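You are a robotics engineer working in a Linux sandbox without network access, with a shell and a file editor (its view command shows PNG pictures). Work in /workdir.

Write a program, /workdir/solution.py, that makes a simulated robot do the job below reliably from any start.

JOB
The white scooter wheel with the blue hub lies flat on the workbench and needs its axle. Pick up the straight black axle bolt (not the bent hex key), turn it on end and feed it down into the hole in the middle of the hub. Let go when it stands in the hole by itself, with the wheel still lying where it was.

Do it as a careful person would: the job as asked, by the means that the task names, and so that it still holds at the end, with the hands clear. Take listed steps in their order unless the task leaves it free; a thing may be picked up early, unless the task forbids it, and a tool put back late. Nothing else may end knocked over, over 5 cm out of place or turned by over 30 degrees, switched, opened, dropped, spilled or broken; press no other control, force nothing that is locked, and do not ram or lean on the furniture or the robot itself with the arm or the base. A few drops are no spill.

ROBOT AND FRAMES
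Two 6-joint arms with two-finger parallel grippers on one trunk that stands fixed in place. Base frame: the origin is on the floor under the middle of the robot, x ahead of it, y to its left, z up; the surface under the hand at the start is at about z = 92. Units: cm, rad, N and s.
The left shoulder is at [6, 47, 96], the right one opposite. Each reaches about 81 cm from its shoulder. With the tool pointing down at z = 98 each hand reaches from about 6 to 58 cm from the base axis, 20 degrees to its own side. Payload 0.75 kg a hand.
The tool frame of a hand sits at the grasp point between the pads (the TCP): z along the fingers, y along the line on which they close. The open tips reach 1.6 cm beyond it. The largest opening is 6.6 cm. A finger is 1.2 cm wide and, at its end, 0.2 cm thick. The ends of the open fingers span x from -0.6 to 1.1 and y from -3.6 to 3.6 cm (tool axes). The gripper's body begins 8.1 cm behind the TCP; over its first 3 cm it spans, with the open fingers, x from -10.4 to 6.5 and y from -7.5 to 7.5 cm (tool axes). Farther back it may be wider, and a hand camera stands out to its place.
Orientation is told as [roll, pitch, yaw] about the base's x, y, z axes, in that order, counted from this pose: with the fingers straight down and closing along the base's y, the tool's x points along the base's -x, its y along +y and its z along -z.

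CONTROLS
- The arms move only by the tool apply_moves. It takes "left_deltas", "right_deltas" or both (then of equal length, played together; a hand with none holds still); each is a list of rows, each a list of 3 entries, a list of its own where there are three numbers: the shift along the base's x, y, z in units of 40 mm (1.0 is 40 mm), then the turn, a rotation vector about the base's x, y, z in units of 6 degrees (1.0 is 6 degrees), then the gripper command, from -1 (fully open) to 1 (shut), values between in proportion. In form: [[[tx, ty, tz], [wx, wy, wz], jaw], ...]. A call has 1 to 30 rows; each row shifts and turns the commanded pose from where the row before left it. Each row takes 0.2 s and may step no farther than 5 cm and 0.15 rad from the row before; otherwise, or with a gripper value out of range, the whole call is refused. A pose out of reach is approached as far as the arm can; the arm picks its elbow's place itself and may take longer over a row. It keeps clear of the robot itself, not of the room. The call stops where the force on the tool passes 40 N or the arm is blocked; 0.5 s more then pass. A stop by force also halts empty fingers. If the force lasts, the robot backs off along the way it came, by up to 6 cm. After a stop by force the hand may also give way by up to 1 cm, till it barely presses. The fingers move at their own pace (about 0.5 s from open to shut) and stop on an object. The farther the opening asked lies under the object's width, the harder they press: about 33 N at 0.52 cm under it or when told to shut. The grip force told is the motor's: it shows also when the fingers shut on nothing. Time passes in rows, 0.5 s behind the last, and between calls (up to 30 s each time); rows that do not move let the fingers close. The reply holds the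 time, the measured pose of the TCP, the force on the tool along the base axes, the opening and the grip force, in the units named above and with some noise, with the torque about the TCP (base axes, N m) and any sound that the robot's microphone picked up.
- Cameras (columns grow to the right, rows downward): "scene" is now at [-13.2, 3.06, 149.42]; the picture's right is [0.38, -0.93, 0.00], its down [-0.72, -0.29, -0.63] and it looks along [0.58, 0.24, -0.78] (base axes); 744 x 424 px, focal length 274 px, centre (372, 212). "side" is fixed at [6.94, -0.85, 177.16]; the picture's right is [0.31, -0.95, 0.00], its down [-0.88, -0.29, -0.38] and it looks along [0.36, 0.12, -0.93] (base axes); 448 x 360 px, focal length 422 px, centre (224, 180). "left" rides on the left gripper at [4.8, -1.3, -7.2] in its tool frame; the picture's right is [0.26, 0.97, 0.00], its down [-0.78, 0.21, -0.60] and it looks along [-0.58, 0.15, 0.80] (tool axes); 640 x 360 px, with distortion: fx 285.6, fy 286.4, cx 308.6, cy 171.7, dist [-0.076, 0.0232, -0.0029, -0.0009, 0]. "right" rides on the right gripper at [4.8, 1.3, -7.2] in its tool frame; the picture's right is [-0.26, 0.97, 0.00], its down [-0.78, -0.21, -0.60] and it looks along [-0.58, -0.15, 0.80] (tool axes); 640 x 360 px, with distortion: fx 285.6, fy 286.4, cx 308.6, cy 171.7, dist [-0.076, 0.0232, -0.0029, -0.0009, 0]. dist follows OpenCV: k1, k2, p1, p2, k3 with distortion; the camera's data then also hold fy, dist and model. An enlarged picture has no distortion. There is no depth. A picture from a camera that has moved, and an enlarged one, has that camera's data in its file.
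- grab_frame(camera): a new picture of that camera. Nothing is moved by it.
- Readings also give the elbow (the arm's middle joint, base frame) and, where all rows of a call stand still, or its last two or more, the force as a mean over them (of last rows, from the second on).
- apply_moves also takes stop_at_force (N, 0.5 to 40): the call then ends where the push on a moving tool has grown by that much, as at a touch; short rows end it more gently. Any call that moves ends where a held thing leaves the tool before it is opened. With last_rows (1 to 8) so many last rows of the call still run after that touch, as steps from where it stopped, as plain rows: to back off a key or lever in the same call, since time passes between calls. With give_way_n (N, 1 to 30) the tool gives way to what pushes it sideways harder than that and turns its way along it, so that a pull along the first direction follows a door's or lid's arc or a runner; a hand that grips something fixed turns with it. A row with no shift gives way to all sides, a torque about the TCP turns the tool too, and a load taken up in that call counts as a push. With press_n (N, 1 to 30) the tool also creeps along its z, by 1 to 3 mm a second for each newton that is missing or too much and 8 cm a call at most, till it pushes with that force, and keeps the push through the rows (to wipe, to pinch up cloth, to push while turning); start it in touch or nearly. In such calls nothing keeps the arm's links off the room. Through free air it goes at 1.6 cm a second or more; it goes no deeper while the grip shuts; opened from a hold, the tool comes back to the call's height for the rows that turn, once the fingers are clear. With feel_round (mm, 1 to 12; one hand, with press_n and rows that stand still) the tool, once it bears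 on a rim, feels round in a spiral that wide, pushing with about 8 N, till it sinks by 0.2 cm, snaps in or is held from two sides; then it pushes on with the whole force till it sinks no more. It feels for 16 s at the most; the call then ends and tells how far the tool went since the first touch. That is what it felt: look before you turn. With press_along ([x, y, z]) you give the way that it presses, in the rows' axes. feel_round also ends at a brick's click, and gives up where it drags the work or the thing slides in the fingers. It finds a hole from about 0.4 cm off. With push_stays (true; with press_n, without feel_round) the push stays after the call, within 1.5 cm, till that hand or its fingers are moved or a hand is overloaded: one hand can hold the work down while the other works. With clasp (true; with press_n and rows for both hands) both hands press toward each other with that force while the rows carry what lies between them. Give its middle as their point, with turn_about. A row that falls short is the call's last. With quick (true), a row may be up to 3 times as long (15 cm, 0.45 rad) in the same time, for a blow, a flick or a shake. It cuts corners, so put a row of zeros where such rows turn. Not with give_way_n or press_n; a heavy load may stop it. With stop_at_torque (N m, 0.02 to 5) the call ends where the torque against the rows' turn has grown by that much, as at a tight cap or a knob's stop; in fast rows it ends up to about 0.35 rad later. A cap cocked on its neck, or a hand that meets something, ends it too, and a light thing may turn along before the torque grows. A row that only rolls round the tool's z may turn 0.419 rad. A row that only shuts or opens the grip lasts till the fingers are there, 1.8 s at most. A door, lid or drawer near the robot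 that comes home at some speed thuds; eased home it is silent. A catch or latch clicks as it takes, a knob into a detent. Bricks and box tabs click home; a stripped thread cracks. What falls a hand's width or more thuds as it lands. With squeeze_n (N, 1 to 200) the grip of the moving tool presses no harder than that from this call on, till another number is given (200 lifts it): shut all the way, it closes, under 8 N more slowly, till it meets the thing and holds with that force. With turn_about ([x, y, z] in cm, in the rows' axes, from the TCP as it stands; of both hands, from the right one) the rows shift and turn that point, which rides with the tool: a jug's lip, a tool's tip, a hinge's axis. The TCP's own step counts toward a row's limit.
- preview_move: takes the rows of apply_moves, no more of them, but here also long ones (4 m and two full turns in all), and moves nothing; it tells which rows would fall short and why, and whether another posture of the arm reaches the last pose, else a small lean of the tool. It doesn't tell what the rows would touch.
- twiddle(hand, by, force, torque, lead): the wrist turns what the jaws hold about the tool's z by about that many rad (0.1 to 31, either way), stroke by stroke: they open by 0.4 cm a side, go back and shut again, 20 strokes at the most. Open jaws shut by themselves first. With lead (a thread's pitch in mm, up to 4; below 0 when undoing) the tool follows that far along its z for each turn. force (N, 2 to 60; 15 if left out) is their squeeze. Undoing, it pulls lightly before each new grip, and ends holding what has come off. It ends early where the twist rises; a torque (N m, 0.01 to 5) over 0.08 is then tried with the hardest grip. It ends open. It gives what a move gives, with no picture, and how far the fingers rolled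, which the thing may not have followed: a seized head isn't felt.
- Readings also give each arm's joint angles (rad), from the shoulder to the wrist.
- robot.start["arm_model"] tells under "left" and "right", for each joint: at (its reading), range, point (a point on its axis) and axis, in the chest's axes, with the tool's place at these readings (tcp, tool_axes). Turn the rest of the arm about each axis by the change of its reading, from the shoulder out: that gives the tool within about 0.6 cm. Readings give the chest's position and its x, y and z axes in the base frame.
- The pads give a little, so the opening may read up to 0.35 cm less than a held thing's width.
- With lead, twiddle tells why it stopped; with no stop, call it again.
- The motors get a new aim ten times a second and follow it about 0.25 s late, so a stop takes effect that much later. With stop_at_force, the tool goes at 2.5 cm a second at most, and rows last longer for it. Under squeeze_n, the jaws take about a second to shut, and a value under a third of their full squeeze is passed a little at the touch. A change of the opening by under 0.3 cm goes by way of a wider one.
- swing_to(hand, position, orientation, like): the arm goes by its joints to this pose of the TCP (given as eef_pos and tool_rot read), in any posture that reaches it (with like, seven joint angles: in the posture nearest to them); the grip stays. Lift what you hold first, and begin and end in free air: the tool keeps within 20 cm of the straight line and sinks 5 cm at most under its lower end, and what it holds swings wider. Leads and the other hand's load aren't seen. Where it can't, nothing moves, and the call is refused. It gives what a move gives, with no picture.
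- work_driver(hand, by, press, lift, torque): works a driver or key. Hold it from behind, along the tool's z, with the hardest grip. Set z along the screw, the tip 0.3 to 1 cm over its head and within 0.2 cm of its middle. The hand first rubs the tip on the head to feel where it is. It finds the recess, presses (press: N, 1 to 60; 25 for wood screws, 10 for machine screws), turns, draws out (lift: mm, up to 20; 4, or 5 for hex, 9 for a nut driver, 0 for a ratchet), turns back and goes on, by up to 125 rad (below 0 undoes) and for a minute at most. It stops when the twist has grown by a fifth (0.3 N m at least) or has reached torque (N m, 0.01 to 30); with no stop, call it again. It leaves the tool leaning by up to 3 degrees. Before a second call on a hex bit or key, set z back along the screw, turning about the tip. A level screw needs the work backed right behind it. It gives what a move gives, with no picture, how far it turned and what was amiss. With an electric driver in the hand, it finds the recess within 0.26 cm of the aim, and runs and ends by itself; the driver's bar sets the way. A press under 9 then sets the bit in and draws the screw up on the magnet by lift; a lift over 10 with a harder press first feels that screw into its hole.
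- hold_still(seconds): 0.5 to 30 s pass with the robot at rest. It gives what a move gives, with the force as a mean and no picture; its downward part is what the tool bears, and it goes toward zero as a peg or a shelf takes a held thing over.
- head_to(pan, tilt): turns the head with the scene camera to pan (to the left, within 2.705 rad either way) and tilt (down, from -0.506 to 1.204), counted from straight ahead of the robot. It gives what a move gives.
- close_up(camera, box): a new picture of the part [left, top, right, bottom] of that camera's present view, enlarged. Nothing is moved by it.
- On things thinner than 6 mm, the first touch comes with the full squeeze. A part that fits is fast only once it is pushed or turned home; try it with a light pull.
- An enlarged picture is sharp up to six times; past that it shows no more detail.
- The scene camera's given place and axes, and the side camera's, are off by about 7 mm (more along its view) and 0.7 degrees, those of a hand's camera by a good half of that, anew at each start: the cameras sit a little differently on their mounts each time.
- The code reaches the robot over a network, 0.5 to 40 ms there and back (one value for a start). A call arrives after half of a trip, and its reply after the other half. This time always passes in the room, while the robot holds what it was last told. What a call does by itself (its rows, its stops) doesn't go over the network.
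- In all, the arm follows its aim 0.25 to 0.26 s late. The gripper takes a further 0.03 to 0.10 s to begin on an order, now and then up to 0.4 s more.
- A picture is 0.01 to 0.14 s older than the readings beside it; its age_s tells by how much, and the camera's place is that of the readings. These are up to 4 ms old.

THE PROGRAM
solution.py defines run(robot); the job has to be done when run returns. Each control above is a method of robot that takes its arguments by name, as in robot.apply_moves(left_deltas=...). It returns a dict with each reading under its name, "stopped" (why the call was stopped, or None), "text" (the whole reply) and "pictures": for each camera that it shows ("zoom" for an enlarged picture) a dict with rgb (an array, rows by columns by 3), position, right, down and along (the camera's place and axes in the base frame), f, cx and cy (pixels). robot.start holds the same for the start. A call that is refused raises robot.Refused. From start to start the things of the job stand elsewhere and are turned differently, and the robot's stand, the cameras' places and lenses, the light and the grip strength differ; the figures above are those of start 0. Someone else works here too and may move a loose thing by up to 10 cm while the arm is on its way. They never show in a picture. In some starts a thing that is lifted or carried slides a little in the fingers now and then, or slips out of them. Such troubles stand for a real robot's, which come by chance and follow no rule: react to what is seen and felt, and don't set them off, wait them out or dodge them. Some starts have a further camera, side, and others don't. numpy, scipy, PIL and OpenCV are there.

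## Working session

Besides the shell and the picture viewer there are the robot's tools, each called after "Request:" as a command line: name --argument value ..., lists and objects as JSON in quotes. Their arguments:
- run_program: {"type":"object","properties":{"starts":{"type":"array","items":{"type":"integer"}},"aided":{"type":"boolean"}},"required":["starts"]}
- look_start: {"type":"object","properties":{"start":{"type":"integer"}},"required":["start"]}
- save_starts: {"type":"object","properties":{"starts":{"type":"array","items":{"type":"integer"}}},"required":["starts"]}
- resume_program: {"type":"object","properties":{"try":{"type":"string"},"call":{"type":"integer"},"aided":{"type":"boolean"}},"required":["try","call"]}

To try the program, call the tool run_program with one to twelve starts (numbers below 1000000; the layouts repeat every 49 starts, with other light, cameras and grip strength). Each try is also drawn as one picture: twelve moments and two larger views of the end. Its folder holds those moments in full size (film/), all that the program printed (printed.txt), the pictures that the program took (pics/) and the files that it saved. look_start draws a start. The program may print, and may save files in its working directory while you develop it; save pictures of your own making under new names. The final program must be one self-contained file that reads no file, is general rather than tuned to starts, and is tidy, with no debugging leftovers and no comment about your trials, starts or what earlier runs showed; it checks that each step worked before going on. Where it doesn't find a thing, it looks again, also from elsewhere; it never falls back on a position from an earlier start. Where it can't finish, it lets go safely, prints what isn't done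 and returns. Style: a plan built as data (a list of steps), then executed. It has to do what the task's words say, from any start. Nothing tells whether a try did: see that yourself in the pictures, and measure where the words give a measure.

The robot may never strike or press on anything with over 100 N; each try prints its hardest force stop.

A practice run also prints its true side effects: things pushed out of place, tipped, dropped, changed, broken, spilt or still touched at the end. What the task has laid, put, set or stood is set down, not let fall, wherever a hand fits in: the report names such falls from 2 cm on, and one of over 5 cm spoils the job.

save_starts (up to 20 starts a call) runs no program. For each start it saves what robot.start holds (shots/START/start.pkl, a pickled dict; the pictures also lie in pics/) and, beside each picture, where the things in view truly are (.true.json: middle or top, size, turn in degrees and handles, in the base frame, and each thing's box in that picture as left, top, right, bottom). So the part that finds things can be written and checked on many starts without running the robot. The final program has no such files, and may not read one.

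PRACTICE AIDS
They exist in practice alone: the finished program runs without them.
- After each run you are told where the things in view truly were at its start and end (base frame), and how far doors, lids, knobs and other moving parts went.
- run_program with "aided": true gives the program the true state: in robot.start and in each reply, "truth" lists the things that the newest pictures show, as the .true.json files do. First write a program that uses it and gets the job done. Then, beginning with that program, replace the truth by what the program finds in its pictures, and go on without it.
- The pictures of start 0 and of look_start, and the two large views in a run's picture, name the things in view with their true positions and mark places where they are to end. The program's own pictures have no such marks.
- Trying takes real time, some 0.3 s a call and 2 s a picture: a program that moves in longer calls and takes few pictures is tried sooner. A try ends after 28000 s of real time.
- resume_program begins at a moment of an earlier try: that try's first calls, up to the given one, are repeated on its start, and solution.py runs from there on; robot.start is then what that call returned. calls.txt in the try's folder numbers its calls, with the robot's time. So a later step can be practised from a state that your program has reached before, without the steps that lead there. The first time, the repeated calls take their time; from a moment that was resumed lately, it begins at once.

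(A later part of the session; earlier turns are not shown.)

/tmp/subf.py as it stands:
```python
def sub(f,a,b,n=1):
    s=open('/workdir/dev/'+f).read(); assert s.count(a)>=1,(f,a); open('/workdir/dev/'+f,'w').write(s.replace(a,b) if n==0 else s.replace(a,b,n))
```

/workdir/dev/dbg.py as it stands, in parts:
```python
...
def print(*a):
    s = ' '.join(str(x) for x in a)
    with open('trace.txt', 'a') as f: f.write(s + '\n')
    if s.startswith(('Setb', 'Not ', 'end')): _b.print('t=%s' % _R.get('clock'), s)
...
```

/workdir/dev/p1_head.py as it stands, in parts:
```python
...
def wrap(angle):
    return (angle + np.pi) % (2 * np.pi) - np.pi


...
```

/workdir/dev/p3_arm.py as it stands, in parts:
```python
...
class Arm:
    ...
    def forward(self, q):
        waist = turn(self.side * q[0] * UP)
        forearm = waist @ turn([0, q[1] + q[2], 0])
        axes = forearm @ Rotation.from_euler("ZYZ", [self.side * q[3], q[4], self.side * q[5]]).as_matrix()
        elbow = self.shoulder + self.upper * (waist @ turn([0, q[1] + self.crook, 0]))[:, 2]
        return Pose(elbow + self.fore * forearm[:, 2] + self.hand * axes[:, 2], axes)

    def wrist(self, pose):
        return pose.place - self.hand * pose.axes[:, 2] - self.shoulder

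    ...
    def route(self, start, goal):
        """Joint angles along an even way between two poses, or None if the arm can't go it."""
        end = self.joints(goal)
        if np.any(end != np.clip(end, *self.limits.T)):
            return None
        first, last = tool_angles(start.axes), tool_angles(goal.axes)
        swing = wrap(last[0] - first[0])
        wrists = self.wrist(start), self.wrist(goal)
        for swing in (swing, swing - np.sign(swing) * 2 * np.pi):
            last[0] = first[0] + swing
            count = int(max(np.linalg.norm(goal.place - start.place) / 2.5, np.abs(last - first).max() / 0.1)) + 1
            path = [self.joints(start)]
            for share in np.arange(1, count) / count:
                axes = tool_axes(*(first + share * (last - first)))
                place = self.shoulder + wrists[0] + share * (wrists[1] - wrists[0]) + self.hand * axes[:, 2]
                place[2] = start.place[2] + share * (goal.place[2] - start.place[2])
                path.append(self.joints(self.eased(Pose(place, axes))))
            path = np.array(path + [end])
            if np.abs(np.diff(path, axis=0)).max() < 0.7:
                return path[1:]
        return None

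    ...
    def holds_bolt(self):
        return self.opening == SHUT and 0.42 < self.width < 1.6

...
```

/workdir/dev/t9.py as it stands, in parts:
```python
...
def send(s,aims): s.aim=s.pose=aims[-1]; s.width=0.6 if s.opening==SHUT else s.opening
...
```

```bash
cd /workdir; ls runs | tail -20; cat dev/dbg.py; cat dev/t9.py; cat runs/017_start115/trace.txt | cut -c1-260 | head -150
```

```text
015_start71
015_start72
016_start100
016_start52
016_start64
016_start68
016_start73
016_start74
016_start75
016_start76
016_start77
016_start78
016_start98
016_start99
017_start101
017_start102
017_start107
017_start115
017_start124
017_start52


# ======== development tracing (not part of the final program)
np.set_printoptions(suppress=True, precision=2, linewidth=220)
_R = {}
import builtins as _b
def print(*a):
    s = ' '.join(str(x) for x in a)
    with open('trace.txt', 'a') as f: f.write(s + '\n')
    if s.startswith(('Setb', 'Not ', 'end')): _b.print('t=%s' % _R.get('clock'), s)
def _truth(name):
    for t in _R.get('truth') or []:
        if t['name'] == name: return t
def _tb():
    t = _truth('black axle bolt'); w = _truth('white scooter wheel')
    return (t and (t['centre'], t['yaw'], t['tilt'])), (w and w['centre'])
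class _Spy:
    def __init__(s, r): s._r = r; s.start = r.start; s.Refused = r.Refused; s.n = 0
    def __getattr__(s, k):
        f = getattr(s._r, k)
        def g(**kw):
            r = f(**kw); s.n += 1; _R['n'] = s.n
            if 'truth' in r: _R['truth'] = r['truth']
            if 'clock' in r: _R['clock'] = r['clock']
            if k == 'close_up': _R['zooms'] = _R.get('zooms', 0) + 1
            if k == 'apply_moves':
                _R['reply'] = r
                ex = [l for l in r['text'].split('\n') if not l.startswith(('stops so far', 'left_', 'right_', 'chest', 'head', 'clock', 'left joints', 'right joints'))]
                if ex or r['stopped']: print('    !!', s.n, r['stopped'], ex)
            return r
        return g
def _fmt(x):
    if isinstance(x, Arm): return x.name
    if isinstance(x, Grasp): return 'G(%d,%d,%d,%d)' % tuple(np.degrees(x[:4]).round())
    if isinstance(x, Bolt): return 'B(mid %s tip %s az %.1f lean %.1f)' % (along(x, 3.4), x.tip, np.degrees(azimuth_of(-x.axis)), np.degrees(np.arccos(np.clip(x.axis[2], -1, 1))))
    if isinstance(x, Pose): return 'P(%s %s)' % (x.place, np.degrees(tool_angles(x.axes)).round(1))
    if isinstance(x, (tuple, list)): return ' '.join(_fmt(y) for y in x)
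    if isinstance(x, float): return '%.2f' % x
    if isinstance(x, View): return 'view'
    return str(x)
def _step(name):
    f = getattr(Job, name)
    def g(self, *a):
        print('[%s t=%s] %s %s' % (_R.get('n'), _R.get('clock'), name, _fmt(a)))
        return f(self, *a)
    setattr(Job, name, g)
for _n in DBG_STEPS:
    if hasattr(Job, _n): _step(_n)
def _fn(name, show=lambda a: ''):
    f = globals()[name]
    def g(*a):
        r = f(*a)
        if name != 'fit_lying_bolt' or r[1] > 0.4 or len(a) > 3: print('   ', _R.get('n'), name, show(a), '->', _fmt(r), '| true', _tb() if 'bolt' in name else '')
        return r
    globals()[name] = g
_fn('fit_lying_bolt'); _fn('fit_upright_bolt', lambda a: _fmt(a[1])); _fn('register', lambda a: str(a[1])); _fn('dark_width')
import json as _json
_cu = Job.close_up
def _c(self, camera, point, radius):
    v = _cu(self, camera, point, radius); v.zoom = _R['zooms'] - 1; _R['wheel'] = self.wheel; return v
Job.close_up = _c
_fu = fit_upright_bolt
def fit_upright_bolt(views, guess, *d):
    r = _fu(views, guess, *d)
    open('fits.jsonl', 'a').write(_json.dumps(dict(zooms=[v.zoom for v in views], wheel=_R['wheel'].tolist(), guess=[x.tolist() for x in guess], doubts=d, result=[x.tolist() for x in r[0]], truth=_tb())) + '\n')
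    return r
_send = Arm.send
def _s(self, aims):
    try: _send(self, aims)
    finally:
        if DBG_MOVES: print('      .', _R.get('n'), self.name, len(aims), _fmt(self.pose), 'aim-', self.aim.place - self.pose.place, 'w', self.width, 'F', _R['reply'][self.name + '_contact_force'], _tb()[0] if self.opening == SHUT else '')
Arm.send = _s
_go = Arm.go
def _g(self, goal, within=0.6):
    n = _R.get('n', 0); _go(self, goal, within)
    print('     go', self.name, _fmt(goal), 'miss', self.pose.place - goal.place, np.degrees(turn_between(goal.axes, self.pose.axes)).round(1), 'calls', _R.get('n') - n, 'w', self.width)
Arm.go = _g
_run = run
def run(robot):
    _run(_Spy(robot))
    print('end', _R.get('n'), _R.get('clock'), _tb())
# kinematic dry run of whole plans for displaced bolts, with real bench maps
import pickle,json,glob,time,sys,re
from PIL import Image
exec(''.join(open('/workdir/dev/'+f).read() for f in ['p1_head.py','p2_vision.py','p3_arm.py','p4_plan.py','p5_job.py']))
np.set_printoptions(suppress=True,precision=1,linewidth=200)
def load(f):
    d=json.load(open(f.replace('.png','.json'))); d['rgb']=np.array(Image.open(f).convert('RGB')); return View(d)
class Rb: Refused=KeyError
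rng=np.random.default_rng(int(sys.argv[1]))
def send(s,aims): s.aim=s.pose=aims[-1]; s.width=0.6 if s.opening==SHUT else s.opening
DIP=[]
def follow(s,path):
    zs=[s.forward(q).place[2] for q in path]; DIP.append(min(zs[-1],s.pose.place[2])-min(zs))
    send(s,[s.forward(path[-1])])
def td(s,pose,beyond): s.pose=s.aim=Pose(np.append(pose.place[:2],max(pose.place[2],93.5)),pose.axes)
Arm.send=send; Arm.follow=follow; Arm.touch_down=td
from collections import Counter
import traceback,os
_go=Arm.go
def go(s,goal,within=0.6):
    try: _go(s,goal,within)
    except Setback:
        if os.environ.get('V') and S.get('nw',0)<2:
            S['nw']=S.get('nw',0)+1
            sys.stdout.write('   NOWAY %s %s\n      from %s %s q %s\n      to   %s %s q %s leeway %.2f\n'%(s.name,[f.name for f in traceback.extract_stack()[2:-1]],s.pose.place,np.degrees(tool_angles(s.pose.axes)),np.degrees(s.joints(s.pose)),goal.place,np.degrees(tool_angles(goal.axes)),np.degrees(s.joints(goal)),s.leeway(goal)))
        raise
Arm.go=go
C=Counter()
runs=[d for d in glob.glob('/workdir/runs/01[01]_start*') if int(d.split('start')[1])<30]
for it in range(int(sys.argv[2])):
    d=runs[rng.integers(len(runs))]; s=int(d.split('start')[1])
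    rb=Rb(); rb.start=pickle.load(open(f'/workdir/shots/{s}/start.pkl','rb'))
    th={}
    for f in glob.glob(f'/workdir/shots/{s}/pics/*.true.json'):
        for t in json.load(open(f))['things']: th[t['name']]=t
    fr=load(sorted(glob.glob(d+'/pics/*_scene.png'))[1]); ov=load(sorted(glob.glob(d+'/pics/*_zoom.png'))[0]); wheel=find_wheel(ov)
    b=th['black axle bolt']; off=wheel[:2]-th['white scooter wheel']['centre'][:2]
    b0=lying_bolt(*(b['centre'][:2]+off),rad(b['yaw']+180)); bench=BenchMap(fr,wheel,b0)
    tries=0
    while True:
        xy=b['centre'][:2]+off+rng.uniform(4,10)*heading(rng.uniform(0,7))[:2]; bolt=lying_bolt(*xy,rng.uniform(0,7))
        if os.environ.get('FAR'): xy=b['centre'][:2]+off+[2.5,0]+10*heading(rng.uniform(-1.3,1.3))[:2]; bolt=lying_bolt(*xy,rng.uniform(0,7))
        tries+=1
        if bench.room(along(bolt,np.linspace(0,6.8,5)[:,None]))>0.6 or tries>3000: break
    S=dict(bolt=bolt,log=[]); err={n:rng.normal(size=3)*[1,1,.4] for n in('left','right')}
    def survey(j): j.frames['scene']=fr; j.wheel=wheel; j.bolt=S['bolt']; j.bench=bench
    def aim(j,arm,g):
        arm.go(look_pose(arm,j.bolt,g,3.5)); j.bolt=Bolt(j.bolt.tip+err[arm.name],j.bolt.axis); arm.go(look_pose(arm,j.bolt,g)); S['log'].append((arm.name[0],*np.degrees(g[:4]).round().astype(int).tolist())); S['g']=g
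    def sd(j,arm):
        g=S['g']._replace(skew=0.); b=lying_bolt(0,0,0); bb=in_base(in_tool(b,grasp_pose(b,g)),arm.pose); m=along(bb,3.4)-err[arm.name]; S['bolt']=lying_bolt(m[0],m[1],azimuth_of(bb.axis)); arm.set_opening(2.8)
    def mh(j,arm,w,d,l):
        if d>1:
            if S.get('fault',rng.random()<.3): S['fault']=False; raise Setback('fault')
            j.held=Bolt(j.held.tip+rng.normal(size=3)*.8,turn(rng.normal(size=3)*.05)@j.held.axis)
        return in_base(j.held,arm.pose)
    Job.survey=survey; Job.aim_at_bolt=aim; Job.set_down=sd; Job.measure_held=mh; Job.frame=lambda j,c:None; Job.check_standing=lambda j,w:None
    msgs=[]; print_=print
    globals()['print']=lambda m: msgs.append(m)
    t=time.time(); run(rb); del globals()['print']
    msgs2=[m for m in msgs[:-1] if 'fault' not in m]
    C[msgs[-1][:4]]+=1; C['setb']+=bool(msgs2); C['flat']+=any(l[2]<50 for l in S['log']); C['skew']+=any(l[4] for l in S['log'])
    if msgs2: print(s,xy,'%.0f'%np.degrees(azimuth_of(bolt.axis)),'wheel',wheel[:2],S['log'][:5],dict(Counter(m[9:40] for m in msgs2)),msgs[-1][:4],'%.0fs'%(time.time()-t),flush=True)
print(C,np.sort(DIP)[-8:])
[None t=None] park left
      . 1 left 9 P([ 25.97  40.07 116.47] [-0.1 89.8 -0.6]) aim- [-0.44  0.13 -0.29] w 6.57 F [10.2, -5.1, 8.8] 
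     go left P([ 26.  40. 116.] [-0. 90.  0.]) miss [-0.03  0.07  0.47] [-0.6 -0.2 -0.1] calls 1 w 6.57
[1 t=2.5] park right
      . 2 right 14 P([ 25.85 -40.01 116.52] [-0.2 89.8  0.9]) aim- [-0.32 -0.19 -0.34] w 6.61 F [9.1, 3.6, 8.4] 
     go right P([ 26. -40. 116.] [-0. 90.  0.]) miss [-0.15 -0.01  0.52] [ 0.9 -0.2 -0.2] calls 1 w 6.61
[2 t=5.8] survey 
    5 fit_lying_bolt  -> B(mid [42.91 -6.09 92.55] tip [45.89 -4.45 92.43] az 28.9 lean 88.0) 0.70 | true (([44.1, -5.8, 92.6], 30.0, 1), [50.0, 17.0, 93.2])
    6 fit_lying_bolt  -> B(mid [42.9  -6.12 92.55] tip [45.87 -4.46 92.43] az 29.2 lean 88.0) 0.84 | true (([44.1, -5.8, 92.6], 30.0, 1), [50.0, 17.0, 93.2])
    6 dark_width  -> 0.76 | true 
    6 dark_width  -> 1.22 | true 
[6 t=7.0] plan_job 
[6 t=7.0] aim_at_bolt right G(180,42,0,0)
      . 7 right 14 P([ 33.43 -10.88 100.84] [30.5 55.9 -0.6]) aim- [ 0.16  0.78 -0.23] w 6.61 F [-6.0, -12.7, -2.5] 
      . 8 right 1 P([ 33.77 -10.47 101.73] [29.5 55.3 -0.2]) aim- [ 0.21  0.57 -0.31] w 6.61 F [-5.3, -14.2, -4.8] 
     go right P([ 33.84 -10.54 101.72] [29.2 55.   0. ]) miss [-0.07  0.07  0.01] [-0.3  0.1  0.3] calls 2 w 6.61
    9 fit_lying_bolt  -> B(mid [44.5  -6.01 92.12] tip [47.45 -4.32 92.  ] az 29.9 lean 88.0) 0.60 | true (([44.1, -5.8, 92.6], 30.0, 1), [50.0, 17.0, 93.2])
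      . 10 right 4 P([39.85 -8.49 97.4 ] [29.8 55.4  0.2]) aim- [ 0.65  0.64 -0.05] w 6.61 F [-9.8, -11.3, -1.9] 
     go right P([40.26 -8.46 97.79] [29.9 55.   0. ]) miss [-0.41 -0.03 -0.39] [ 0.   0.5 -0.1] calls 1 w 6.61
    11 fit_lying_bolt  -> B(mid [44.58 -5.94 92.14] tip [47.52 -4.24 92.02] az 30.0 lean 88.0) 0.65 | true (([44.1, -5.8, 92.6], 30.0, 1), [50.0, 17.0, 93.2])
[11 t=19.0] grip right G(180,42,0,0)
      . 12 right 3 P([40.02 -8.36 97.46] [30.2 55.2  0.2]) aim- [ 0.48  0.51 -0.11] w 2.81 F [-7.5, -6.6, 0.0] 
      . 13 right 3 P([43.43 -6.3  95.64] [30.5 42.   0.2]) aim- [ 0.45  0.21 -0.71] w 2.81 F [0.1, 4.3, 5.3] 
      . 14 right 1 P([43.7  -6.46 95.44] [29.7 41.8 -0.2]) aim- [ 0.74  0.4  -0.06] w 2.81 F [-9.2, -12.7, -0.9] 
     go right P([43.73 -6.43 95.58] [30. 42.  0.]) miss [-0.03 -0.03 -0.14] [-0.  -0.2 -0.2] calls 2 w 2.81
      . 15 right 1 P([43.83 -6.34 94.61] [30.1 41.9  0. ]) aim- [ 0.38  0.15 -0.8 ] w 2.81 F [0.0, 3.7, 6.5] 
     go right P([43.73 -6.43 94.38] [30. 42.  0.]) miss [0.1  0.09 0.23] [ 0.1 -0.1  0.1] calls 1 w 2.81
      . 16 right 1 P([43.81 -6.47 94.31] [30.1 42.   0.1]) aim- [ 0.3  0.2 -0.7] w 2.81 F [1.4, 4.0, 6.0] 
      . 17 right 1 P([43.82 -6.49 94.12] [29.9 42.   0. ]) aim- [ 0.09  0.38 -0.7 ] w 2.81 F [1.0, 0.8, 4.9] 
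      . 18 right 1 P([43.83 -6.46 93.97] [29.9 41.9  0.1]) aim- [-0.01  0.41 -0.75] w 2.81 F [1.1, 2.0, 6.7] 
      . 19 right 1 P([43.76 -6.42 93.78] [29.9 41.9  0.1]) aim- [-0.03  0.4  -0.76] w 2.81 F [2.7, 2.1, 5.4] 
      . 20 right 1 P([43.76 -6.4  93.77] [30.1 41.7 -0.1]) aim- [-0.06  0.37 -0.95] w 2.82 F [0.0, -0.1, 5.8] 
      . 21 right 1 P([43.74 -6.39 93.76] [30.2 41.7 -0.3]) aim- [-0.1   0.33 -1.17] w 2.84 F [0.6, 1.6, 7.9] 
      . 22 right 1 P([43.75 -6.39 93.77] [30.3 41.8 -0.1]) aim- [-0.12  0.29 -1.38] w 2.85 F [-2.0, -7.0, 7.7] 
      . 23 right 1 P([43.74 -6.35 93.78] [30.  41.9  0.3]) aim- [-0.01  0.33 -0.76] w 2.79 F [0.9, -2.4, 4.5] 
      . 24 right 3 P([43.58 -6.24 93.77] [30.  41.8 -0. ]) aim- [ 0.15  0.22 -0.75] w 0.61 F [-0.9, -4.7, 4.1] ([43.8, -5.5, 92.6], 30.0, 2)
      . 25 right 3 P([43.65 -6.21 98.7 ] [29.9 42.4 -0.1]) aim- [0.21 0.24 2.04] w 0.61 F [-0.3, -1.5, -9.2] ([43.9, -5.4, 97.6], 30.0, 2)
     go right P([43.58 -6.24 99.  ] [30.  41.8  0. ]) miss [ 0.07  0.03 -0.3 ] [-0.4  0.5 -0. ] calls 1 w 0.61
[25 t=32.0] lay_down right P([38.03  0.   93.6 ] [-0. 42.  0.])
      . 26 right 6 P([37.97 -0.41 99.12] [-0.1 40.4  0.3]) aim- [ 0.22  0.7  -0.07] w 0.61 F [-6.2, -19.0, -2.9] ([38.4, 0.1, 98.0], 0.0, 2)
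     go right P([38.03  0.   98.77] [-0. 42.  0.]) miss [-0.06 -0.41  0.35] [ 0.3 -1.6 -0.1] calls 1 w 0.61
      . 27 right 2 P([38.02  0.09 94.99] [-0.5 41.9  0.3]) aim- [ 0.3   0.39 -0.6 ] w 0.61 F [0.4, 4.2, 5.2] ([38.4, 0.5, 93.9], 0.0, 1)
     go right P([38.03  0.   94.97] [-0. 42.  0.]) miss [-0.01  0.09  0.02] [ 0.3 -0.1 -0.5] calls 1 w 0.61
      . 28 right 1 P([38.    0.18 94.79] [-0.1 42.   0.4]) aim- [ 0.38  0.3  -0.53] w 0.61 F [1.3, 4.7, 4.9] ([38.4, 0.6, 93.7], 0.0, 1)
      . 29 right 1 P([38.07 -0.08 94.45] [-0.7 41.7  0. ]) aim- [ 0.33  0.31 -0.39] w 0.61 F [-0.8, -4.9, 1.5] ([38.5, 0.4, 93.4], -1.0, 1)
      . 30 right 1 P([37.95 -0.1  93.76] [-0.8 42.2 -0.4]) aim- [ 0.33  0.64 -0.  ] w 0.61 F [-6.5, -17.1, -0.1] ([38.4, 0.3, 92.7], -1.0, 2)
      . 31 right 1 P([38.17  0.31 93.84] [-0.2 41.4  0.5]) aim- [ 0.25  0.42 -0.21] w 0.61 F [1.5, 2.6, 3.7] ([38.6, 0.8, 92.8], 0.0, 1)
      . 32 right 1 P([38.08  0.12 93.73] [-0.6 41.5  0.5]) aim- [ 0.13  0.23 -0.48] w 0.61 F [1.6, 1.3, 2.0] ([38.5, 0.6, 92.6], -1.0, 1)
      . 33 right 1 P([38.05  0.07 93.71] [-0.5 41.6  0.1]) aim- [ 0.09  0.25 -0.66] w 0.6 F [0.6, 4.1, 5.3] ([38.5, 0.5, 92.6], -1.0, 1)
      . 34 right 1 P([38.01  0.04 93.72] [-0.2 41.8 -0.5]) aim- [0.27 0.5  0.04] w 0.61 F [-4.3, -13.3, -1.3] ([38.5, 0.5, 92.6], 0.0, 2)
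      . 35 right 3 P([38.    0.04 93.73] [-0.5 41.9 -0.2]) aim- [0.28 0.5  0.03] w 2.8 F [-1.2, -1.7, -0.1] 
[35 t=42.0] park right
      . 36 right 4 P([ 38.06   0.38 103.35] [-0.3 42.1  0.5]) aim- [0.08 0.01 2.17] w 2.8 F [-0.1, -2.6, -8.6] 
     go right P([ 38.     0.04 103.  ] [-0.5 41.9 -0.2]) miss [0.06 0.34 0.35] [0.7 0.2 0.2] calls 1 w 2.8
      . 37 right 18 P([ 25.91 -39.86 117.64] [ 0.5 88.9  1.4]) aim- [-0.3  -0.19 -0.18] w 6.59 F [0.2, 0.6, -8.7] 
     go right P([ 26. -40. 116.] [-0. 90.  0.]) miss [-0.09  0.14  1.64] [ 1.4 -1.1  0.5] calls 1 w 6.59
[37 t=47.7] find_bolt_again left
[37 t=47.7] survey 
    40 fit_lying_bolt  -> B(mid [37.48  0.51 92.55] tip [40.87  0.37 92.43] az -2.4 lean 88.0) 0.66 | true (([38.5, 0.8, 92.5], -1.0, 30), [50.0, 17.0, 93.2])
    40 fit_lying_bolt  -> B(mid [20.76 10.68 92.55] tip [20.73  7.28 92.43] az -90.4 lean 88.0) 0.40 | true (([38.5, 0.8, 92.5], -1.0, 30), [50.0, 17.0, 93.2])
    41 fit_lying_bolt  -> B(mid [37.47  0.53 92.55] tip [40.86  0.39 92.43] az -2.3 lean 88.0) 0.77 | true (([38.5, 0.8, 92.5], -1.0, 30), [50.0, 17.0, 93.2])
    41 dark_width  -> 0.76 | true 
    41 dark_width  -> 1.18 | true 
[41 t=48.7] aim_at_bolt left G(0,116,0,0)
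      . 43 left 32 P([ 36.77   0.76 100.27] [177.9 114.6  -2.7]) aim- [ 0.11 -0.45  0.02] w 6.57 F [-10.3, 22.5, -5.9] 
      . 44 left 1 P([ 37.13   0.59 100.93] [177.6 115.7  -0.3]) aim- [0.16 0.3  2.13] w 6.57 F [11.5, -27.0, 5.9] 
     go left P([ 37.27   0.83 101.51] [177.7 116.    0. ]) miss [-0.14 -0.24 -0.58] [ 0.3  0.3 -0.1] calls 3 w 6.57
    45 fit_lying_bolt  -> B(mid [37.95  0.23 92.84] tip [41.34  0.08 92.72] az -2.5 lean 88.0) 0.70 | true (([38.5, 0.8, 92.5], -1.0, 30), [50.0, 17.0, 93.2])
      . 46 left 2 P([37.61  0.47 98.83] [177.3 116.3   0.4]) aim- [ 0.22 -0.06 -0.35] w 6.57 F [0.4, -4.1, 6.5] 
     go left P([37.56  0.24 98.3 ] [177.5 116.   -0. ]) miss [0.05 0.23 0.53] [-0.4 -0.3 -0.2] calls 1 w 6.57
    47 fit_lying_bolt  -> B(mid [37.88  0.3  92.43] tip [41.28  0.15 92.32] az -2.5 lean 88.0) 0.71 | true (([38.5, 0.8, 92.5], -1.0, 30), [50.0, 17.0, 93.2])
[47 t=61.2] grip left G(0,116,0,0)
      . 48 left 3 P([37.68  0.49 98.56] [177.2 116.3   0.4]) aim- [ 0.15 -0.08 -0.08] w 2.81 F [2.6, -5.6, 5.5] 
      . 49 left 2 P([36.07  0.32 95.58] [177.3 115.7  -0.3]) aim- [-0.08 -0.06  2.1 ] w 2.81 F [12.5, -24.7, 2.1] 
     go left P([36.04  0.38 95.8 ] [177.5 116.    0. ]) miss [ 0.03 -0.06 -0.22] [ 0.3  0.3 -0.2] calls 1 w 2.81
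      . 50 left 1 P([35.93  0.38 94.69] [177.5 115.7   0. ]) aim- [ 0.02 -0.09  2.  ] w 2.81 F [11.6, -23.9, 1.4] 
     go left P([36.04  0.38 94.6 ] [177.5 116.    0. ]) miss [-0.11 -0.    0.09] [ 0.   0.3 -0. ] calls 1 w 2.81
      . 51 left 1 P([36.08  0.39 94.66] [177.7 116.4   0. ]) aim- [-0.03 -0.1   1.83] w 2.81 F [10.4, -20.6, 2.0] 
      . 52 left 1 P([35.9   0.38 94.17] [177.3 116.    0.2]) aim- [ 0.03 -0.11  0.11] w 2.81 F [4.0, -7.8, 4.4] 
      . 53 left 1 P([35.85  0.39 94.06] [177.3 115.7   0.2]) aim- [ 0.17 -0.02 -0.13] w 2.81 F [-4.2, 9.3, 0.8] 
      . 54 left 1 P([36.08  0.5  93.89] [177.7 116.3  -0.2]) aim- [ 0.17 -0.05 -0.23] w 2.81 F [-1.8, 4.5, 1.7] 
      . 55 left 1 P([36.02  0.5  93.56] [177.7 116.   -0.4]) aim- [ 0.11 -0.19 -0.14] w 2.81 F [-6.3, 11.3, 1.5] 
      . 56 left 1 P([36.02  0.4  93.54] [177.4 115.8  -0.2]) aim- [ 0.13 -0.2  -0.32] w 2.73 F [-2.8, 1.3, 6.0] 
      . 57 left 1 P([36.05  0.21 93.51] [177.3 116.    0.3]) aim- [ 0.19 -0.   -0.45] w 2.77 F [1.8, -6.6, 8.3] 
      . 58 left 1 P([36.03  0.2  93.48] [177.6 116.5   0.3]) aim- [ 0.19  0.18 -0.66] w 2.73 F [1.3, -10.1, 11.3] 
      . 59 left 1 P([35.96  0.37 93.53] [177.5 115.9  -0.2]) aim- [ 0.17 -0.06 -0.11] w 2.82 F [-7.0, 15.9, -1.7] 
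      . 60 left 3 P([35.94  0.38 93.51] [177.3 115.8  -0.2]) aim- [ 0.19 -0.07 -0.09] w 0.67 F [-4.4, 7.2, 1.5] ([38.5, 0.7, 92.5], -1.0, 30)
      . 61 left 3 P([35.96  0.18 98.6 ] [177.6 115.4  -0.5]) aim- [0.18 0.11 2.71] w 0.67 F [0.5, -0.7, -8.9] ([38.5, 0.5, 97.6], 0.0, 29)
     go left P([35.94  0.38 99.  ] [177.3 115.8  -0.2]) miss [ 0.02 -0.2  -0.4 ] [0.3 0.4 0.4] calls 1 w 0.67
[61 t=73.9] turn_on_end left -1.22
      . 62 left 2 P([ 36.1    0.17 103.67] [178.2 115.9   0. ]) aim- [0.16 0.   0.26] w 0.67 F [-11.1, 25.3, -10.5] ([38.6, 0.6, 102.7], 1.0, 30)
     go left P([ 35.96   0.18 103.18] [177.6 115.4  -0.5]) miss [ 0.14 -0.01  0.49] [-0.5 -0.5  0.6] calls 1 w 0.67
    !! 63 stopped in row 11 (left hand): the held thing left the tool; the commanded pose is now the measured one ['heard: thud', 'stopped in row 11 (left hand): the held thing left the tool; the commanded pose is now the measured one']
      . 63 left 20 P([ 31.09  12.57 103.55] [-130.6   76.1    0.7]) aim- [0. 0. 0.] w 0.0 F [-11.6, 11.6, -6.7] ([19.0, 10.7, 5.1], 147.0, 30)
Setback: the left arm's move ended early: stopped in row 11 (left hand): the held thing left the tool; the commanded pose is now the measured one.
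[63 t=77.5] park left
      . 64 left 3 P([ 31.16  12.52 103.51] [-131.1   76.7    0.5]) aim- [-0.07  0.05  0.04] w 2.81 F [-8.4, 11.5, -5.6] 
      . 65 left 23 P([ 25.97  39.43 116.08] [-1.2 91.1  0. ]) aim- [-0.44  0.6   0.36] w 6.59 F [1.0, -0.9, -7.5] 
     go left P([ 26.  40. 116.] [-0. 90.  0.]) miss [-0.03 -0.57  0.08] [ 0.   1.1 -1.2] calls 1 w 6.59
[65 t=84.0] park right
[65 t=84.0] survey 
    68 fit_lying_bolt  -> B(mid [20.76 10.65 92.55] tip [20.73  7.25 92.43] az -90.4 lean 88.0) 0.41 | true (([19.0, 10.7, 5.1], 147.0, 30), [50.0, 17.0, 93.2])
    74 fit_lying_bolt  -> B(mid [20.15 13.36 92.55] tip [20.32 16.75 92.43] az 87.2 lean 88.0) 0.43 | true (([19.0, 10.7, 5.1], 147.0, 30), [50.0, 17.0, 93.2])
    79 fit_lying_bolt  -> B(mid [20.45 10.44 92.55] tip [20.6  13.84 92.43] az 87.4 lean 88.0) 0.51 | true (([19.0, 10.7, 5.1], 147.0, 30), [50.0, 17.0, 93.2])
    80 fit_lying_bolt  -> B(mid [20.41  9.86 92.55] tip [20.59 13.26 92.43] az 87.1 lean 88.0) 0.47 | true (([19.0, 10.7, 5.1], 147.0, 30), [50.0, 17.0, 93.2])
    80 dark_width  -> 1.66 | true 
    80 dark_width  -> 1.70 | true 
[81 t=93.2] look_with_hand left
[81 t=93.2] watch left P([ 44.53  30.66 103.06] [-77.7  56.    0. ])
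      . 82 left 14 P([ 44.77  31.5  102.77] [-76.1  57.2   0.4]) aim- [0.11 0.15 0.02] w 6.59 F [-14.8, 0.1, -5.4] 
     go left P([ 44.53  30.66 103.06] [-77.7  56.    0. ]) miss [ 0.24  0.84 -0.29] [ 1.3 -0.1  1.7] calls 1 w 6.59
    83 register [49.52 16.51 92.  ] -> [49.72 15.98 92.  ] | true 
[83 t=98.7] park left
      . 84 left 14 P([ 25.71  39.47 116.15] [-1.8 90.9 -1. ]) aim- [-0.52  0.45  0.33] w 6.59 F [2.3, 0.1, -8.0] 
     go left P([ 26.  40. 116.] [-0. 90.  0.]) miss [-0.29 -0.53  0.15] [-1.   0.9 -1.8] calls 1 w 6.59
[84 t=102.8] look_with_hand right
[84 t=102.8] watch right P([ 46.31   0.1  103.81] [87.3 56.   0. ])
      . 85 right 19 P([ 46.41   0.04 101.81] [86.8 58.4  2.5]) aim- [-0.33  0.36  0.2 ] w 6.59 F [-22.3, -20.5, -10.0] 
      . 86 right 1 P([ 46.19   0.14 103.57] [87.7 56.   0.1]) aim- [-0.46  0.03  2.17] w 6.59 F [25.3, 21.2, 9.7] 
     go right P([ 46.31   0.1  103.81] [87.3 56.   0. ]) miss [-0.12  0.04 -0.24] [0.  0.1 0.4] calls 2 w 6.59
    87 register [49.52 16.51 92.  ] -> [49.62 16.93 92.  ] | true 
[87 t=108.0] park right
      . 88 right 19 P([ 25.62 -40.16 115.96] [ 1.1 87.   1.1]) aim- [-0.52 -0.23 -0.36] w 6.59 F [8.4, 4.6, 8.7] 
     go right P([ 26. -40. 116.] [-0. 90.  0.]) miss [-0.38 -0.16 -0.04] [ 1.1 -3.   1.1] calls 1 w 6.59
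[88 t=113.3] plan_job 
[88 t=113.3] watch right P([ 47.35  -3.66 105.63] [92.3 56.   0. ])
      . 89 right 18 P([ 47.25  -3.33 104.02] [92.  58.3  2.7]) aim- [-0.27  0.13  0.17] w 6.59 F [-23.2, -18.1, -9.8] 
      . 90 right 1 P([ 47.32  -3.52 105.54] [92.7 56.   0.1]) aim- [-0.45 -0.46  1.87] w 6.59 F [26.1, 20.1, 10.5] 
     go right P([ 47.35  -3.66 105.63] [92.3 56.   0. ]) miss [-0.03  0.14 -0.09] [-0.   0.1  0.4] calls 2 w 6.59
[91 t=118.7] check_standing right
    93 register [49.52 16.51 92.  ] -> [49.51 16.51 92.  ] | true 
    93 register [49.52 16.51 92.  ] -> [49.59 16.98 92.  ] | true 
    93 fit_upright_bolt B(mid [49.52 16.51 95.4 ] tip [49.52 16.51 92.  ] az -180.0 lean 0.0) -> B(mid [49.08 16.49 93.95] tip [50.71 15.67 91.08] az -26.7 lean 32.5) [0.41 0.24] | true (([19.0, 10.7, 5.1], 147.0, 30), [50.0, 17.0, 93.2])
Setback: the bolt does not stand in the hub.
[93 t=118.7] park left
[93 t=118.7] park right
      . 94 right 18 P([ 25.1  -40.37 115.25] [ 2.  87.2  1.5]) aim- [-0.53 -0.17 -0.7 ] w 6.59 F [8.1, 3.5, 8.3] 
     go right P([ 26. -40. 116.] [-0. 90.  0.]) miss [-0.9  -0.37 -0.75] [ 1.5 -2.8  1.9] calls 1 w 6.59
[94 t=123.8] survey 
    107 fit_lying_bolt  -> B(mid [ 52.36 -53.29  92.55] tip [ 51.44 -56.56  92.43] az -105.7 lean 88.0) 0.43 | true (([19.0, 10.7, 5.1], 147.0, 30), [50.0, 17.0, 93.2])
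    107 fit_lying_bolt  -> B(mid [20.43  9.83 92.55] tip [20.42  6.43 92.43] az -90.1 lean 88.0) 0.53 | true (([19.0, 10.7, 5.1], 147.0, 30), [50.0, 17.0, 93.2])
    108 fit_lying_bolt  -> B(mid [20.4   9.87 92.55] tip [20.58 13.26 92.43] az 87.0 lean 88.0) 0.45 | true (([19.0, 10.7, 5.1], 147.0, 30), [50.0, 17.0, 93.2])
    108 dark_width  -> 1.66 | true 
    108 dark_width  -> 1.70 | true 
    109 fit_lying_bolt  -> B(mid [ 52.24 -53.25  92.55] tip [ 51.46 -56.56  92.43] az -103.4 lean 88.0) 0.51 | true (([19.0, 10.7, 5.1], 147.0, 30), [50.0, 17.0, 93.2])
    109 dark_width  -> 0.72 | true 
    109 dark_width  -> 0.78 | true 
    112 fit_lying_bolt  -> B(mid [ 68.64 -78.37  92.55] tip [ 68.93 -74.99  92.43] az 85.0 lean 88.0) 0.40 | true (([19.0, 10.7, 5.1], 147.0, 30), [50.0, 17.0, 93.2])
[112 t=130.7] look_with_hand left
[112 t=130.7] watch left P([ 41.04  28.88 103.06] [-62.8  56.    0. ])
```

```bash
cd /workdir; ls runs/017_start115 runs/017_start115/film; cat runs/017_start115/printed.txt; cat runs/017_start115/calls.txt | cut -c1-200 | head -60
```

```text
runs/017_start115:
calls.txt
film
film.png
fits.jsonl
pics
printed.txt
solution.py
trace.txt

runs/017_start115/film:
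00_0s.png
01_32s.png
02_63s.png
03_107s.png
04_141s.png
05_179s.png
06_226s.png
07_265s.png
08_298s.png
09_333s.png
10_359s.png
11_385s.png
t=77.5 Setback: the left arm's move ended early: stopped in row 11 (left hand): the held thing left the tool; the commanded pose is now the measured one.
t=118.7 Setback: the bolt does not stand in the hub.
t=155.0 Setback: the bolt does not stand in the hub.
t=185.1 Setback: the bolt is not where it was.
t=226.6 Setback: the bolt does not stand in the hub.
t=254.8 Setback: the bolt is not where it was.
t=282.9 Setback: the bolt is not where it was.
t=317.8 Setback: the bolt is not where it was.
t=348.8 Setback: the bolt is not where it was.
t=379.8 Setback: the bolt is not where it was.
t=385.4 Not done: the bolt has not been stood in the hub.
t=385.4 end 309 385.4 (([19.0, 10.7, 5.1], 147.0, 30), [50.0, 17.0, 93.2])
1 2.5 s apply_moves
2 5.8 s apply_moves
3 7.0 s head_to
4 7.0 s grab_frame
5 7.1 s close_up
6 8.2 s close_up
7 15.1 s apply_moves
8 15.9 s apply_moves
9 15.9 s grab_frame
10 19.0 s apply_moves
11 19.0 s grab_frame
12 21.0 s apply_moves
13 22.1 s apply_moves
14 22.8 s apply_moves
15 23.5 s apply_moves
16 24.3 s apply_moves
17 25.0 s apply_moves
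18 25.7 s apply_moves
19 26.4 s apply_moves
20 27.2 s apply_moves
21 27.9 s apply_moves
22 28.6 s apply_moves
23 29.3 s apply_moves
24 30.6 s apply_moves
25 32.0 s apply_moves
26 33.7 s apply_moves
27 34.6 s apply_moves
28 35.4 s apply_moves
29 36.1 s apply_moves
30 36.8 s apply_moves
31 37.6 s apply_moves
32 38.4 s apply_moves
33 39.1 s apply_moves
34 39.8 s apply_moves
35 42.0 s apply_moves
36 43.5 s apply_moves
37 47.7 s apply_moves
38 48.7 s head_to
39 48.7 s grab_frame
40 48.8 s close_up
41 50.5 s close_up
42 57.8 s apply_moves
43 58.7 s apply_moves
44 59.4 s apply_moves
45 59.4 s grab_frame
46 61.2 s apply_moves
47 61.2 s grab_frame
48 63.1 s apply_moves
49 64.0 s apply_moves
50 64.7 s apply_moves
51 65.5 s apply_moves
52 66.2 s apply_moves
53 66.9 s apply_moves
54 67.6 s apply_moves
55 68.3 s apply_moves
56 69.1 s apply_moves
57 69.8 s apply_moves
58 70.5 s apply_moves
59 71.3 s apply_moves
60 72.6 s apply_moves
```

View /workdir/runs/017_start115/film.png

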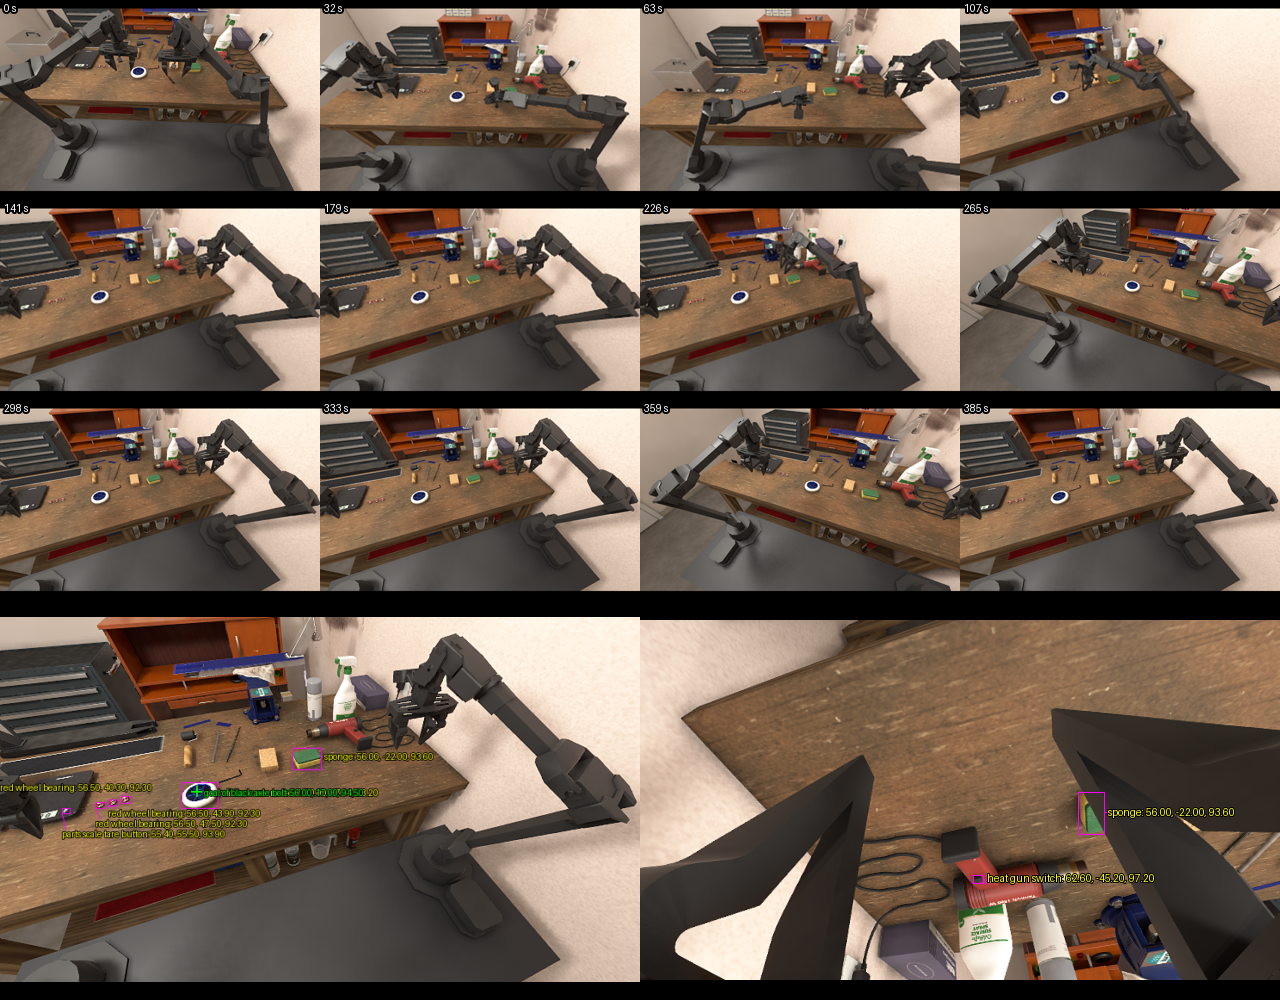

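```bash
cd /workdir; grep -h -B3 -A0 "held thing left" runs/0{09,1}*_start*/trace.txt | grep -A2 '!!' | cut -c1-220 | grep -v '^--' | head -120; cat shots/0/pics/*scene*.true.json | head -80
```

```text
    !! 122 stopped in row 2 (left hand): the held thing left the tool; the commanded pose is now the measured one ['stopped in row 2 (left hand): the held thing left the tool; the commanded pose is now the measured one']
      . 122 left 2 P([ 38.45  -4.42 102.92] [103.  115.6   0.4]) aim- [0. 0. 0.] w 0.0 F [12.7, -18.1, 10.1] ([38.5, -4.4, 92.5], -58.0, 30)
Setback: the left arm's move ended early: stopped in row 2 (left hand): the held thing left the tool; the commanded pose is now the measured one.
    !! 95 stopped in row 3 (left hand): the held thing left the tool; the commanded pose is now the measured one ['stopped in row 3 (left hand): the held thing left the tool; the commanded pose is now the measured one']
      . 95 left 2 P([ 39.66  -1.93 100.96] [ 77.1 116.   -0.4]) aim- [0. 0. 0.] w 0.01 F [10.9, -13.0, 7.3] ([39.7, -3.7, 92.5], -103.0, 30)
Setback: the left arm's move ended early: stopped in row 3 (left hand): the held thing left the tool; the commanded pose is now the measured one.
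    !! 63 stopped in row 11 (left hand): the held thing left the tool; the commanded pose is now the measured one ['heard: thud', 'stopped in row 11 (left hand): the held thing left the tool; the commanded pose is now th
      . 63 left 20 P([ 31.09  12.57 103.55] [-130.6   76.1    0.7]) aim- [0. 0. 0.] w 0.0 F [-11.6, 11.6, -6.7] ([19.0, 10.7, 5.1], 147.0, 30)
Setback: the left arm's move ended early: stopped in row 11 (left hand): the held thing left the tool; the commanded pose is now the measured one.
    !! 73 stopped in row 9 (left hand): the held thing left the tool; the commanded pose is now the measured one ['stopped in row 9 (left hand): the held thing left the tool; the commanded pose is now the measured one']
      . 73 left 20 P([ 38.21  14.45 103.71] [-140.8   85.4    0.6]) aim- [0. 0. 0.] w 0.01 F [-15.0, 14.1, -9.6] ([36.8, 11.7, 92.4], 33.0, 150)
Setback: the left arm's move ended early: stopped in row 9 (left hand): the held thing left the tool; the commanded pose is now the measured one.
{"time_s": 0.0, "things": [{"name": "black axle bolt", "centre": [34.3, 3.4, 92.6], "size": [6.8, 1.1, 1.3], "yaw": -160.0, "tilt": 1, "foot_top_z": [91.9, 93.3], "box": [436, 204, 443, 227]}, {"name": "white scooter wheel", "centre": [50.0, 7.0, 93.2], "size": [11.0, 11.0, 2.4], "yaw": -90.0, "tilt": 0, "foot_top_z": [92.0, 94.4], "box": [422, 159, 459, 186]}, {"name": "red wheel bearing", "centre": [56.5, 30.3, 92.3], "size": [2.2, 2.2, 0.7], "yaw": -90.0, "tilt": 0, "foot_top_z": [92.0, 92.7]}, {"name": "5 mm hex key", "centre": [57.0, -3.0, 92.2], "size": [8.5, 3.3, 0.5], "yaw": -80.0, "tilt": 0, "foot_top_z": [92.0, 92.5], "box": [463, 168, 488, 173]}, {"name": "red wheel bearing", "centre": [56.5, 33.9, 92.3], "size": [2.2, 2.2, 0.7], "yaw": -90.0, "tilt": 0, "foot_top_z":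 [92.0, 92.7]}, {"name": "red wheel bearing", "centre": [56.5, 37.5, 92.3], "size": [2.2, 2.2, 0.7], "yaw": -90.0, "tilt": 0, "foot_top_z": [92.0, 92.7], "box": [353, 137, 360, 142]}, {"name": "sanding block", "centre": [60.0, -18.0, 93.5], "size": [11.0, 6.2, 3.0], "yaw": -5.0, "tilt": 0, "foot_top_z": [92.0, 95.0], "box": [516, 162, 545, 189]}, {"name": "sponge", "centre": [56.0, -32.0, 93.6], "corners": [[59.3, -36.3, 92.3], [58.7, -27.3, 92.3], [52.7, -27.7, 92.3], [53.3, -36.7, 93.7]], "top_z": 95.2, "box": [563, 178, 609, 208]}, {"name": "parts scale tare button", "centre": [55.4, 45.5, 93.9], "handles": [[55.4, 45.5, 94.1]], "moves": "slides", "axis": [0.0, 0.0, -1.0], "now": -0.0, "shut_open": [0.0, 0.2]}]}grep: runs/009*_start*/trace.txt: No such file or directory
```

```bash
cd /workdir; cat /tmp/subf.py; cat > /tmp/pa.py <<'EOF'
import sys; sys.path.insert(0,'/tmp')
from subf import sub
sub('/workdir/dev/t9.py', """    send(s,[s.forward(path[-1])])""", """    if s.holds_bolt() and len(path)>4:
        ps=np.array([s.forward(q).place for q in path]); a,b=s.pose.place,ps[-1]
        OUT.append((min(a[0],b[0])-ps[:,0].min(), ps[:,0].min()-(wheel[0]-22.5), np.abs(np.diff(path,axis=0)).max(), np.linalg.norm(np.diff(ps,axis=0),axis=1).max(), ps[:,0].max()-max(a[0],b[0])))
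    send(s,[s.forward(path[-1])])""")
sub('/workdir/dev/t9.py', "DIP=[]", "DIP=[]; OUT=[]")
open('/workdir/dev/t9.py','a').write("""
OUT=np.array(OUT); print('carries',len(OUT)); np.set_printoptions(precision=2)
for i,n in enumerate(['bulge to front','edge distance','joint step','tcp step','bulge back']): print(n,np.percentile(OUT[:,i],[0,5,25,50,75,95,100]))
""")
EOF
python3 /tmp/pa.py; time python3 dev/t9.py 1 60
```

```text
def sub(f,a,b,n=1):
    s=open('/workdir/dev/'+f).read(); assert s.count(a)>=1,(f,a); open('/workdir/dev/'+f,'w').write(s.replace(a,b) if n==0 else s.replace(a,b,n))
Counter({'Done': 60, 'flat': 3, 'skew': 1, 'setb': 0}) [0. 0. 0. 0. 0. 0. 0. 0.]Traceback (most recent call last):
  File "/tmp/pa.py", line 3, in <module>
    sub('/workdir/dev/t9.py', """    send(s,[s.forward(path[-1])])""", """    if s.holds_bolt() and len(path)>4:
    ~~~^^^^^^^^^^^^^^^^^^^^^^^^^^^^^^^^^^^^^^^^^^^^^^^^^^^^^^^^^^^^^^^^^^^^^^^^^^^^^^^^^^^^^^^^^^^^^^^^^^^^^^^^^
            ps=np.array([s.forward(q).place for q in path]); a,b=s.pose.place,ps[-1]
            ^^^^^^^^^^^^^^^^^^^^^^^^^^^^^^^^^^^^^^^^^^^^^^^^^^^^^^^^^^^^^^^^^^^^^^^^
            OUT.append((min(a[0],b[0])-ps[:,0].min(), ps[:,0].min()-(wheel[0]-22.5), np.abs(np.diff(path,axis=0)).max(), np.linalg.norm(np.diff(ps,axis=0),axis=1).max(), ps[:,0].max()-max(a[0],b[0])))
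            ^^^^^^^^^^^^^^^^^^^^^^^^^^^^^^^^^^^^^^^^^^^^^^^^^^^^^^^^^^^^^^^^^^^^^^^^^^^^^^^^^^^^^^^^^^^^^^^^^^^^^^^^^^^^^^^^^^^^^^^^^^^^^^^^^^^^^^^^^^^^^^^^^^^^^^^^^^^^^^^^^^^^^^^^^^^^^^^^^^^^^^^^^^^^
        send(s,[s.forward(path[-1])])""")
        ^^^^^^^^^^^^^^^^^^^^^^^^^^^^^^^^^
  File "/tmp/subf.py", line 2, in sub
    s=open('/workdir/dev/'+f).read(); assert s.count(a)>=1,(f,a); open('/workdir/dev/'+f,'w').write(s.replace(a,b) if n==0 else s.replace(a,b,n))
      ~~~~^^^^^^^^^^^^^^^^^^^
FileNotFoundError: [Errno 2] No such file or directory: '/workdir/dev//workdir/dev/t9.py'

real	1m31.531s
user	1m31.324s
sys	0m0.681s
```

```bash
cd /workdir; sed -i "s#sub('/workdir/dev/t9.py'#sub('t9.py'#" /tmp/pa.py; python3 /tmp/pa.py; time python3 dev/t9.py 1 60
```

```text
Counter({'Done': 60, 'flat': 3, 'skew': 1, 'setb': 0}) [0. 0. 0. 0. 0. 0. 0. 0.]
carries 125
bulge to front [-1.93 -1.15  0.    0.45  1.93  5.42  7.17]
edge distance [ 0.31  2.2   5.01  7.91 11.47 17.52 21.02]
joint step [0.04 0.08 0.11 0.18 0.24 0.31 0.32]
tcp step [0.2  0.49 1.7  2.03 2.57 2.98 3.52]
bulge back [-3.11 -2.1  -0.03  0.    4.44  5.78  8.35]
real	1m26.294s
user	1m26.423s
sys	0m0.536s
```

```bash
cd /workdir; cat > /tmp/pb.py <<'EOF'
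import sys; sys.path.insert(0,'/tmp')
from subf import sub
sub('p3_arm.py', '''        """Joint angles along an even way between two poses, or None if the arm can't go it."""
''', '''        """Joint angles along an even way between two poses, or None if the arm can't go it.
        A held bolt goes straight, so that it stays over the bench; else the wrist does."""
''')
sub('p3_arm.py', '''        swing = wrap(last[0] - first[0])
        wrists = self.wrist(start), self.wrist(goal)
        for swing in (swing, swing - np.sign(swing) * 2 * np.pi):
            last[0] = first[0] + swing
''', '''        short = wrap(last[0] - first[0])
        levers = (0.0, self.hand) if self.holds_bolt() else (self.hand,)
        for swing, lever in product((short, short - np.sign(short) * 2 * np.pi), levers):
            last[0] = first[0] + swing
            leaving, arriving = (pose.place - lever * pose.axes[:, 2] for pose in (start, goal))
''')
sub('p3_arm.py', '''                place = self.shoulder + wrists[0] + share * (wrists[1] - wrists[0]) + self.hand * axes[:, 2]
''', '''                place = leaving + share * (arriving - leaving) + lever * axes[:, 2]
''')
EOF
python3 /tmp/pb.py; (python3 dev/t9.py 1 60 > /tmp/o1.txt &  FAR=1 python3 dev/t9.py 2 50 > /tmp/o2.txt; wait); cat /tmp/o1.txt /tmp/o2.txt
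```

```text
Counter({'Done': 60, 'flat': 3, 'skew': 1, 'setb': 0}) [0. 0. 0. 0. 0. 0. 0. 0.]
carries 125
bulge to front [-1.22 -0.86 -0.5   0.    0.36  2.26  4.29]
edge distance [ 1.74  3.7   6.97  8.98 12.49 18.11 22.38]
joint step [0.04 0.09 0.15 0.19 0.33 0.43 0.47]
tcp step [0.2  0.42 0.9  1.52 1.7  2.33 2.43]
bulge back [-2.25 -1.16 -0.35  0.    0.    0.    0.  ]
21 [63.  -4.7] -74 wheel [51.2  6.9] [('r', 180, 42, 0, -40), ('r', 180, 42, 0, -40), ('r', 180, 42, -10, -40), ('l', 0, 116, 0, 0)] {'the right arm has no way to its': 2} Done 4s
Counter({'Done': 50, 'flat': 16, 'skew': 12, 'setb': 1}) [0. 0. 0. 0. 0. 0. 0. 0.]
carries 123
bulge to front [-0.93 -0.82 -0.03  0.    1.5   5.54  7.59]
edge distance [ 2.91  5.64  9.28 10.98 14.82 19.55 21.88]
joint step [0.04 0.08 0.15 0.19 0.3  0.41 0.48]
tcp step [0.28 0.76 1.18 1.52 2.09 2.39 2.6 ]
bulge back [-2.29 -2.09 -0.82  0.    0.    0.    0.  ]
```

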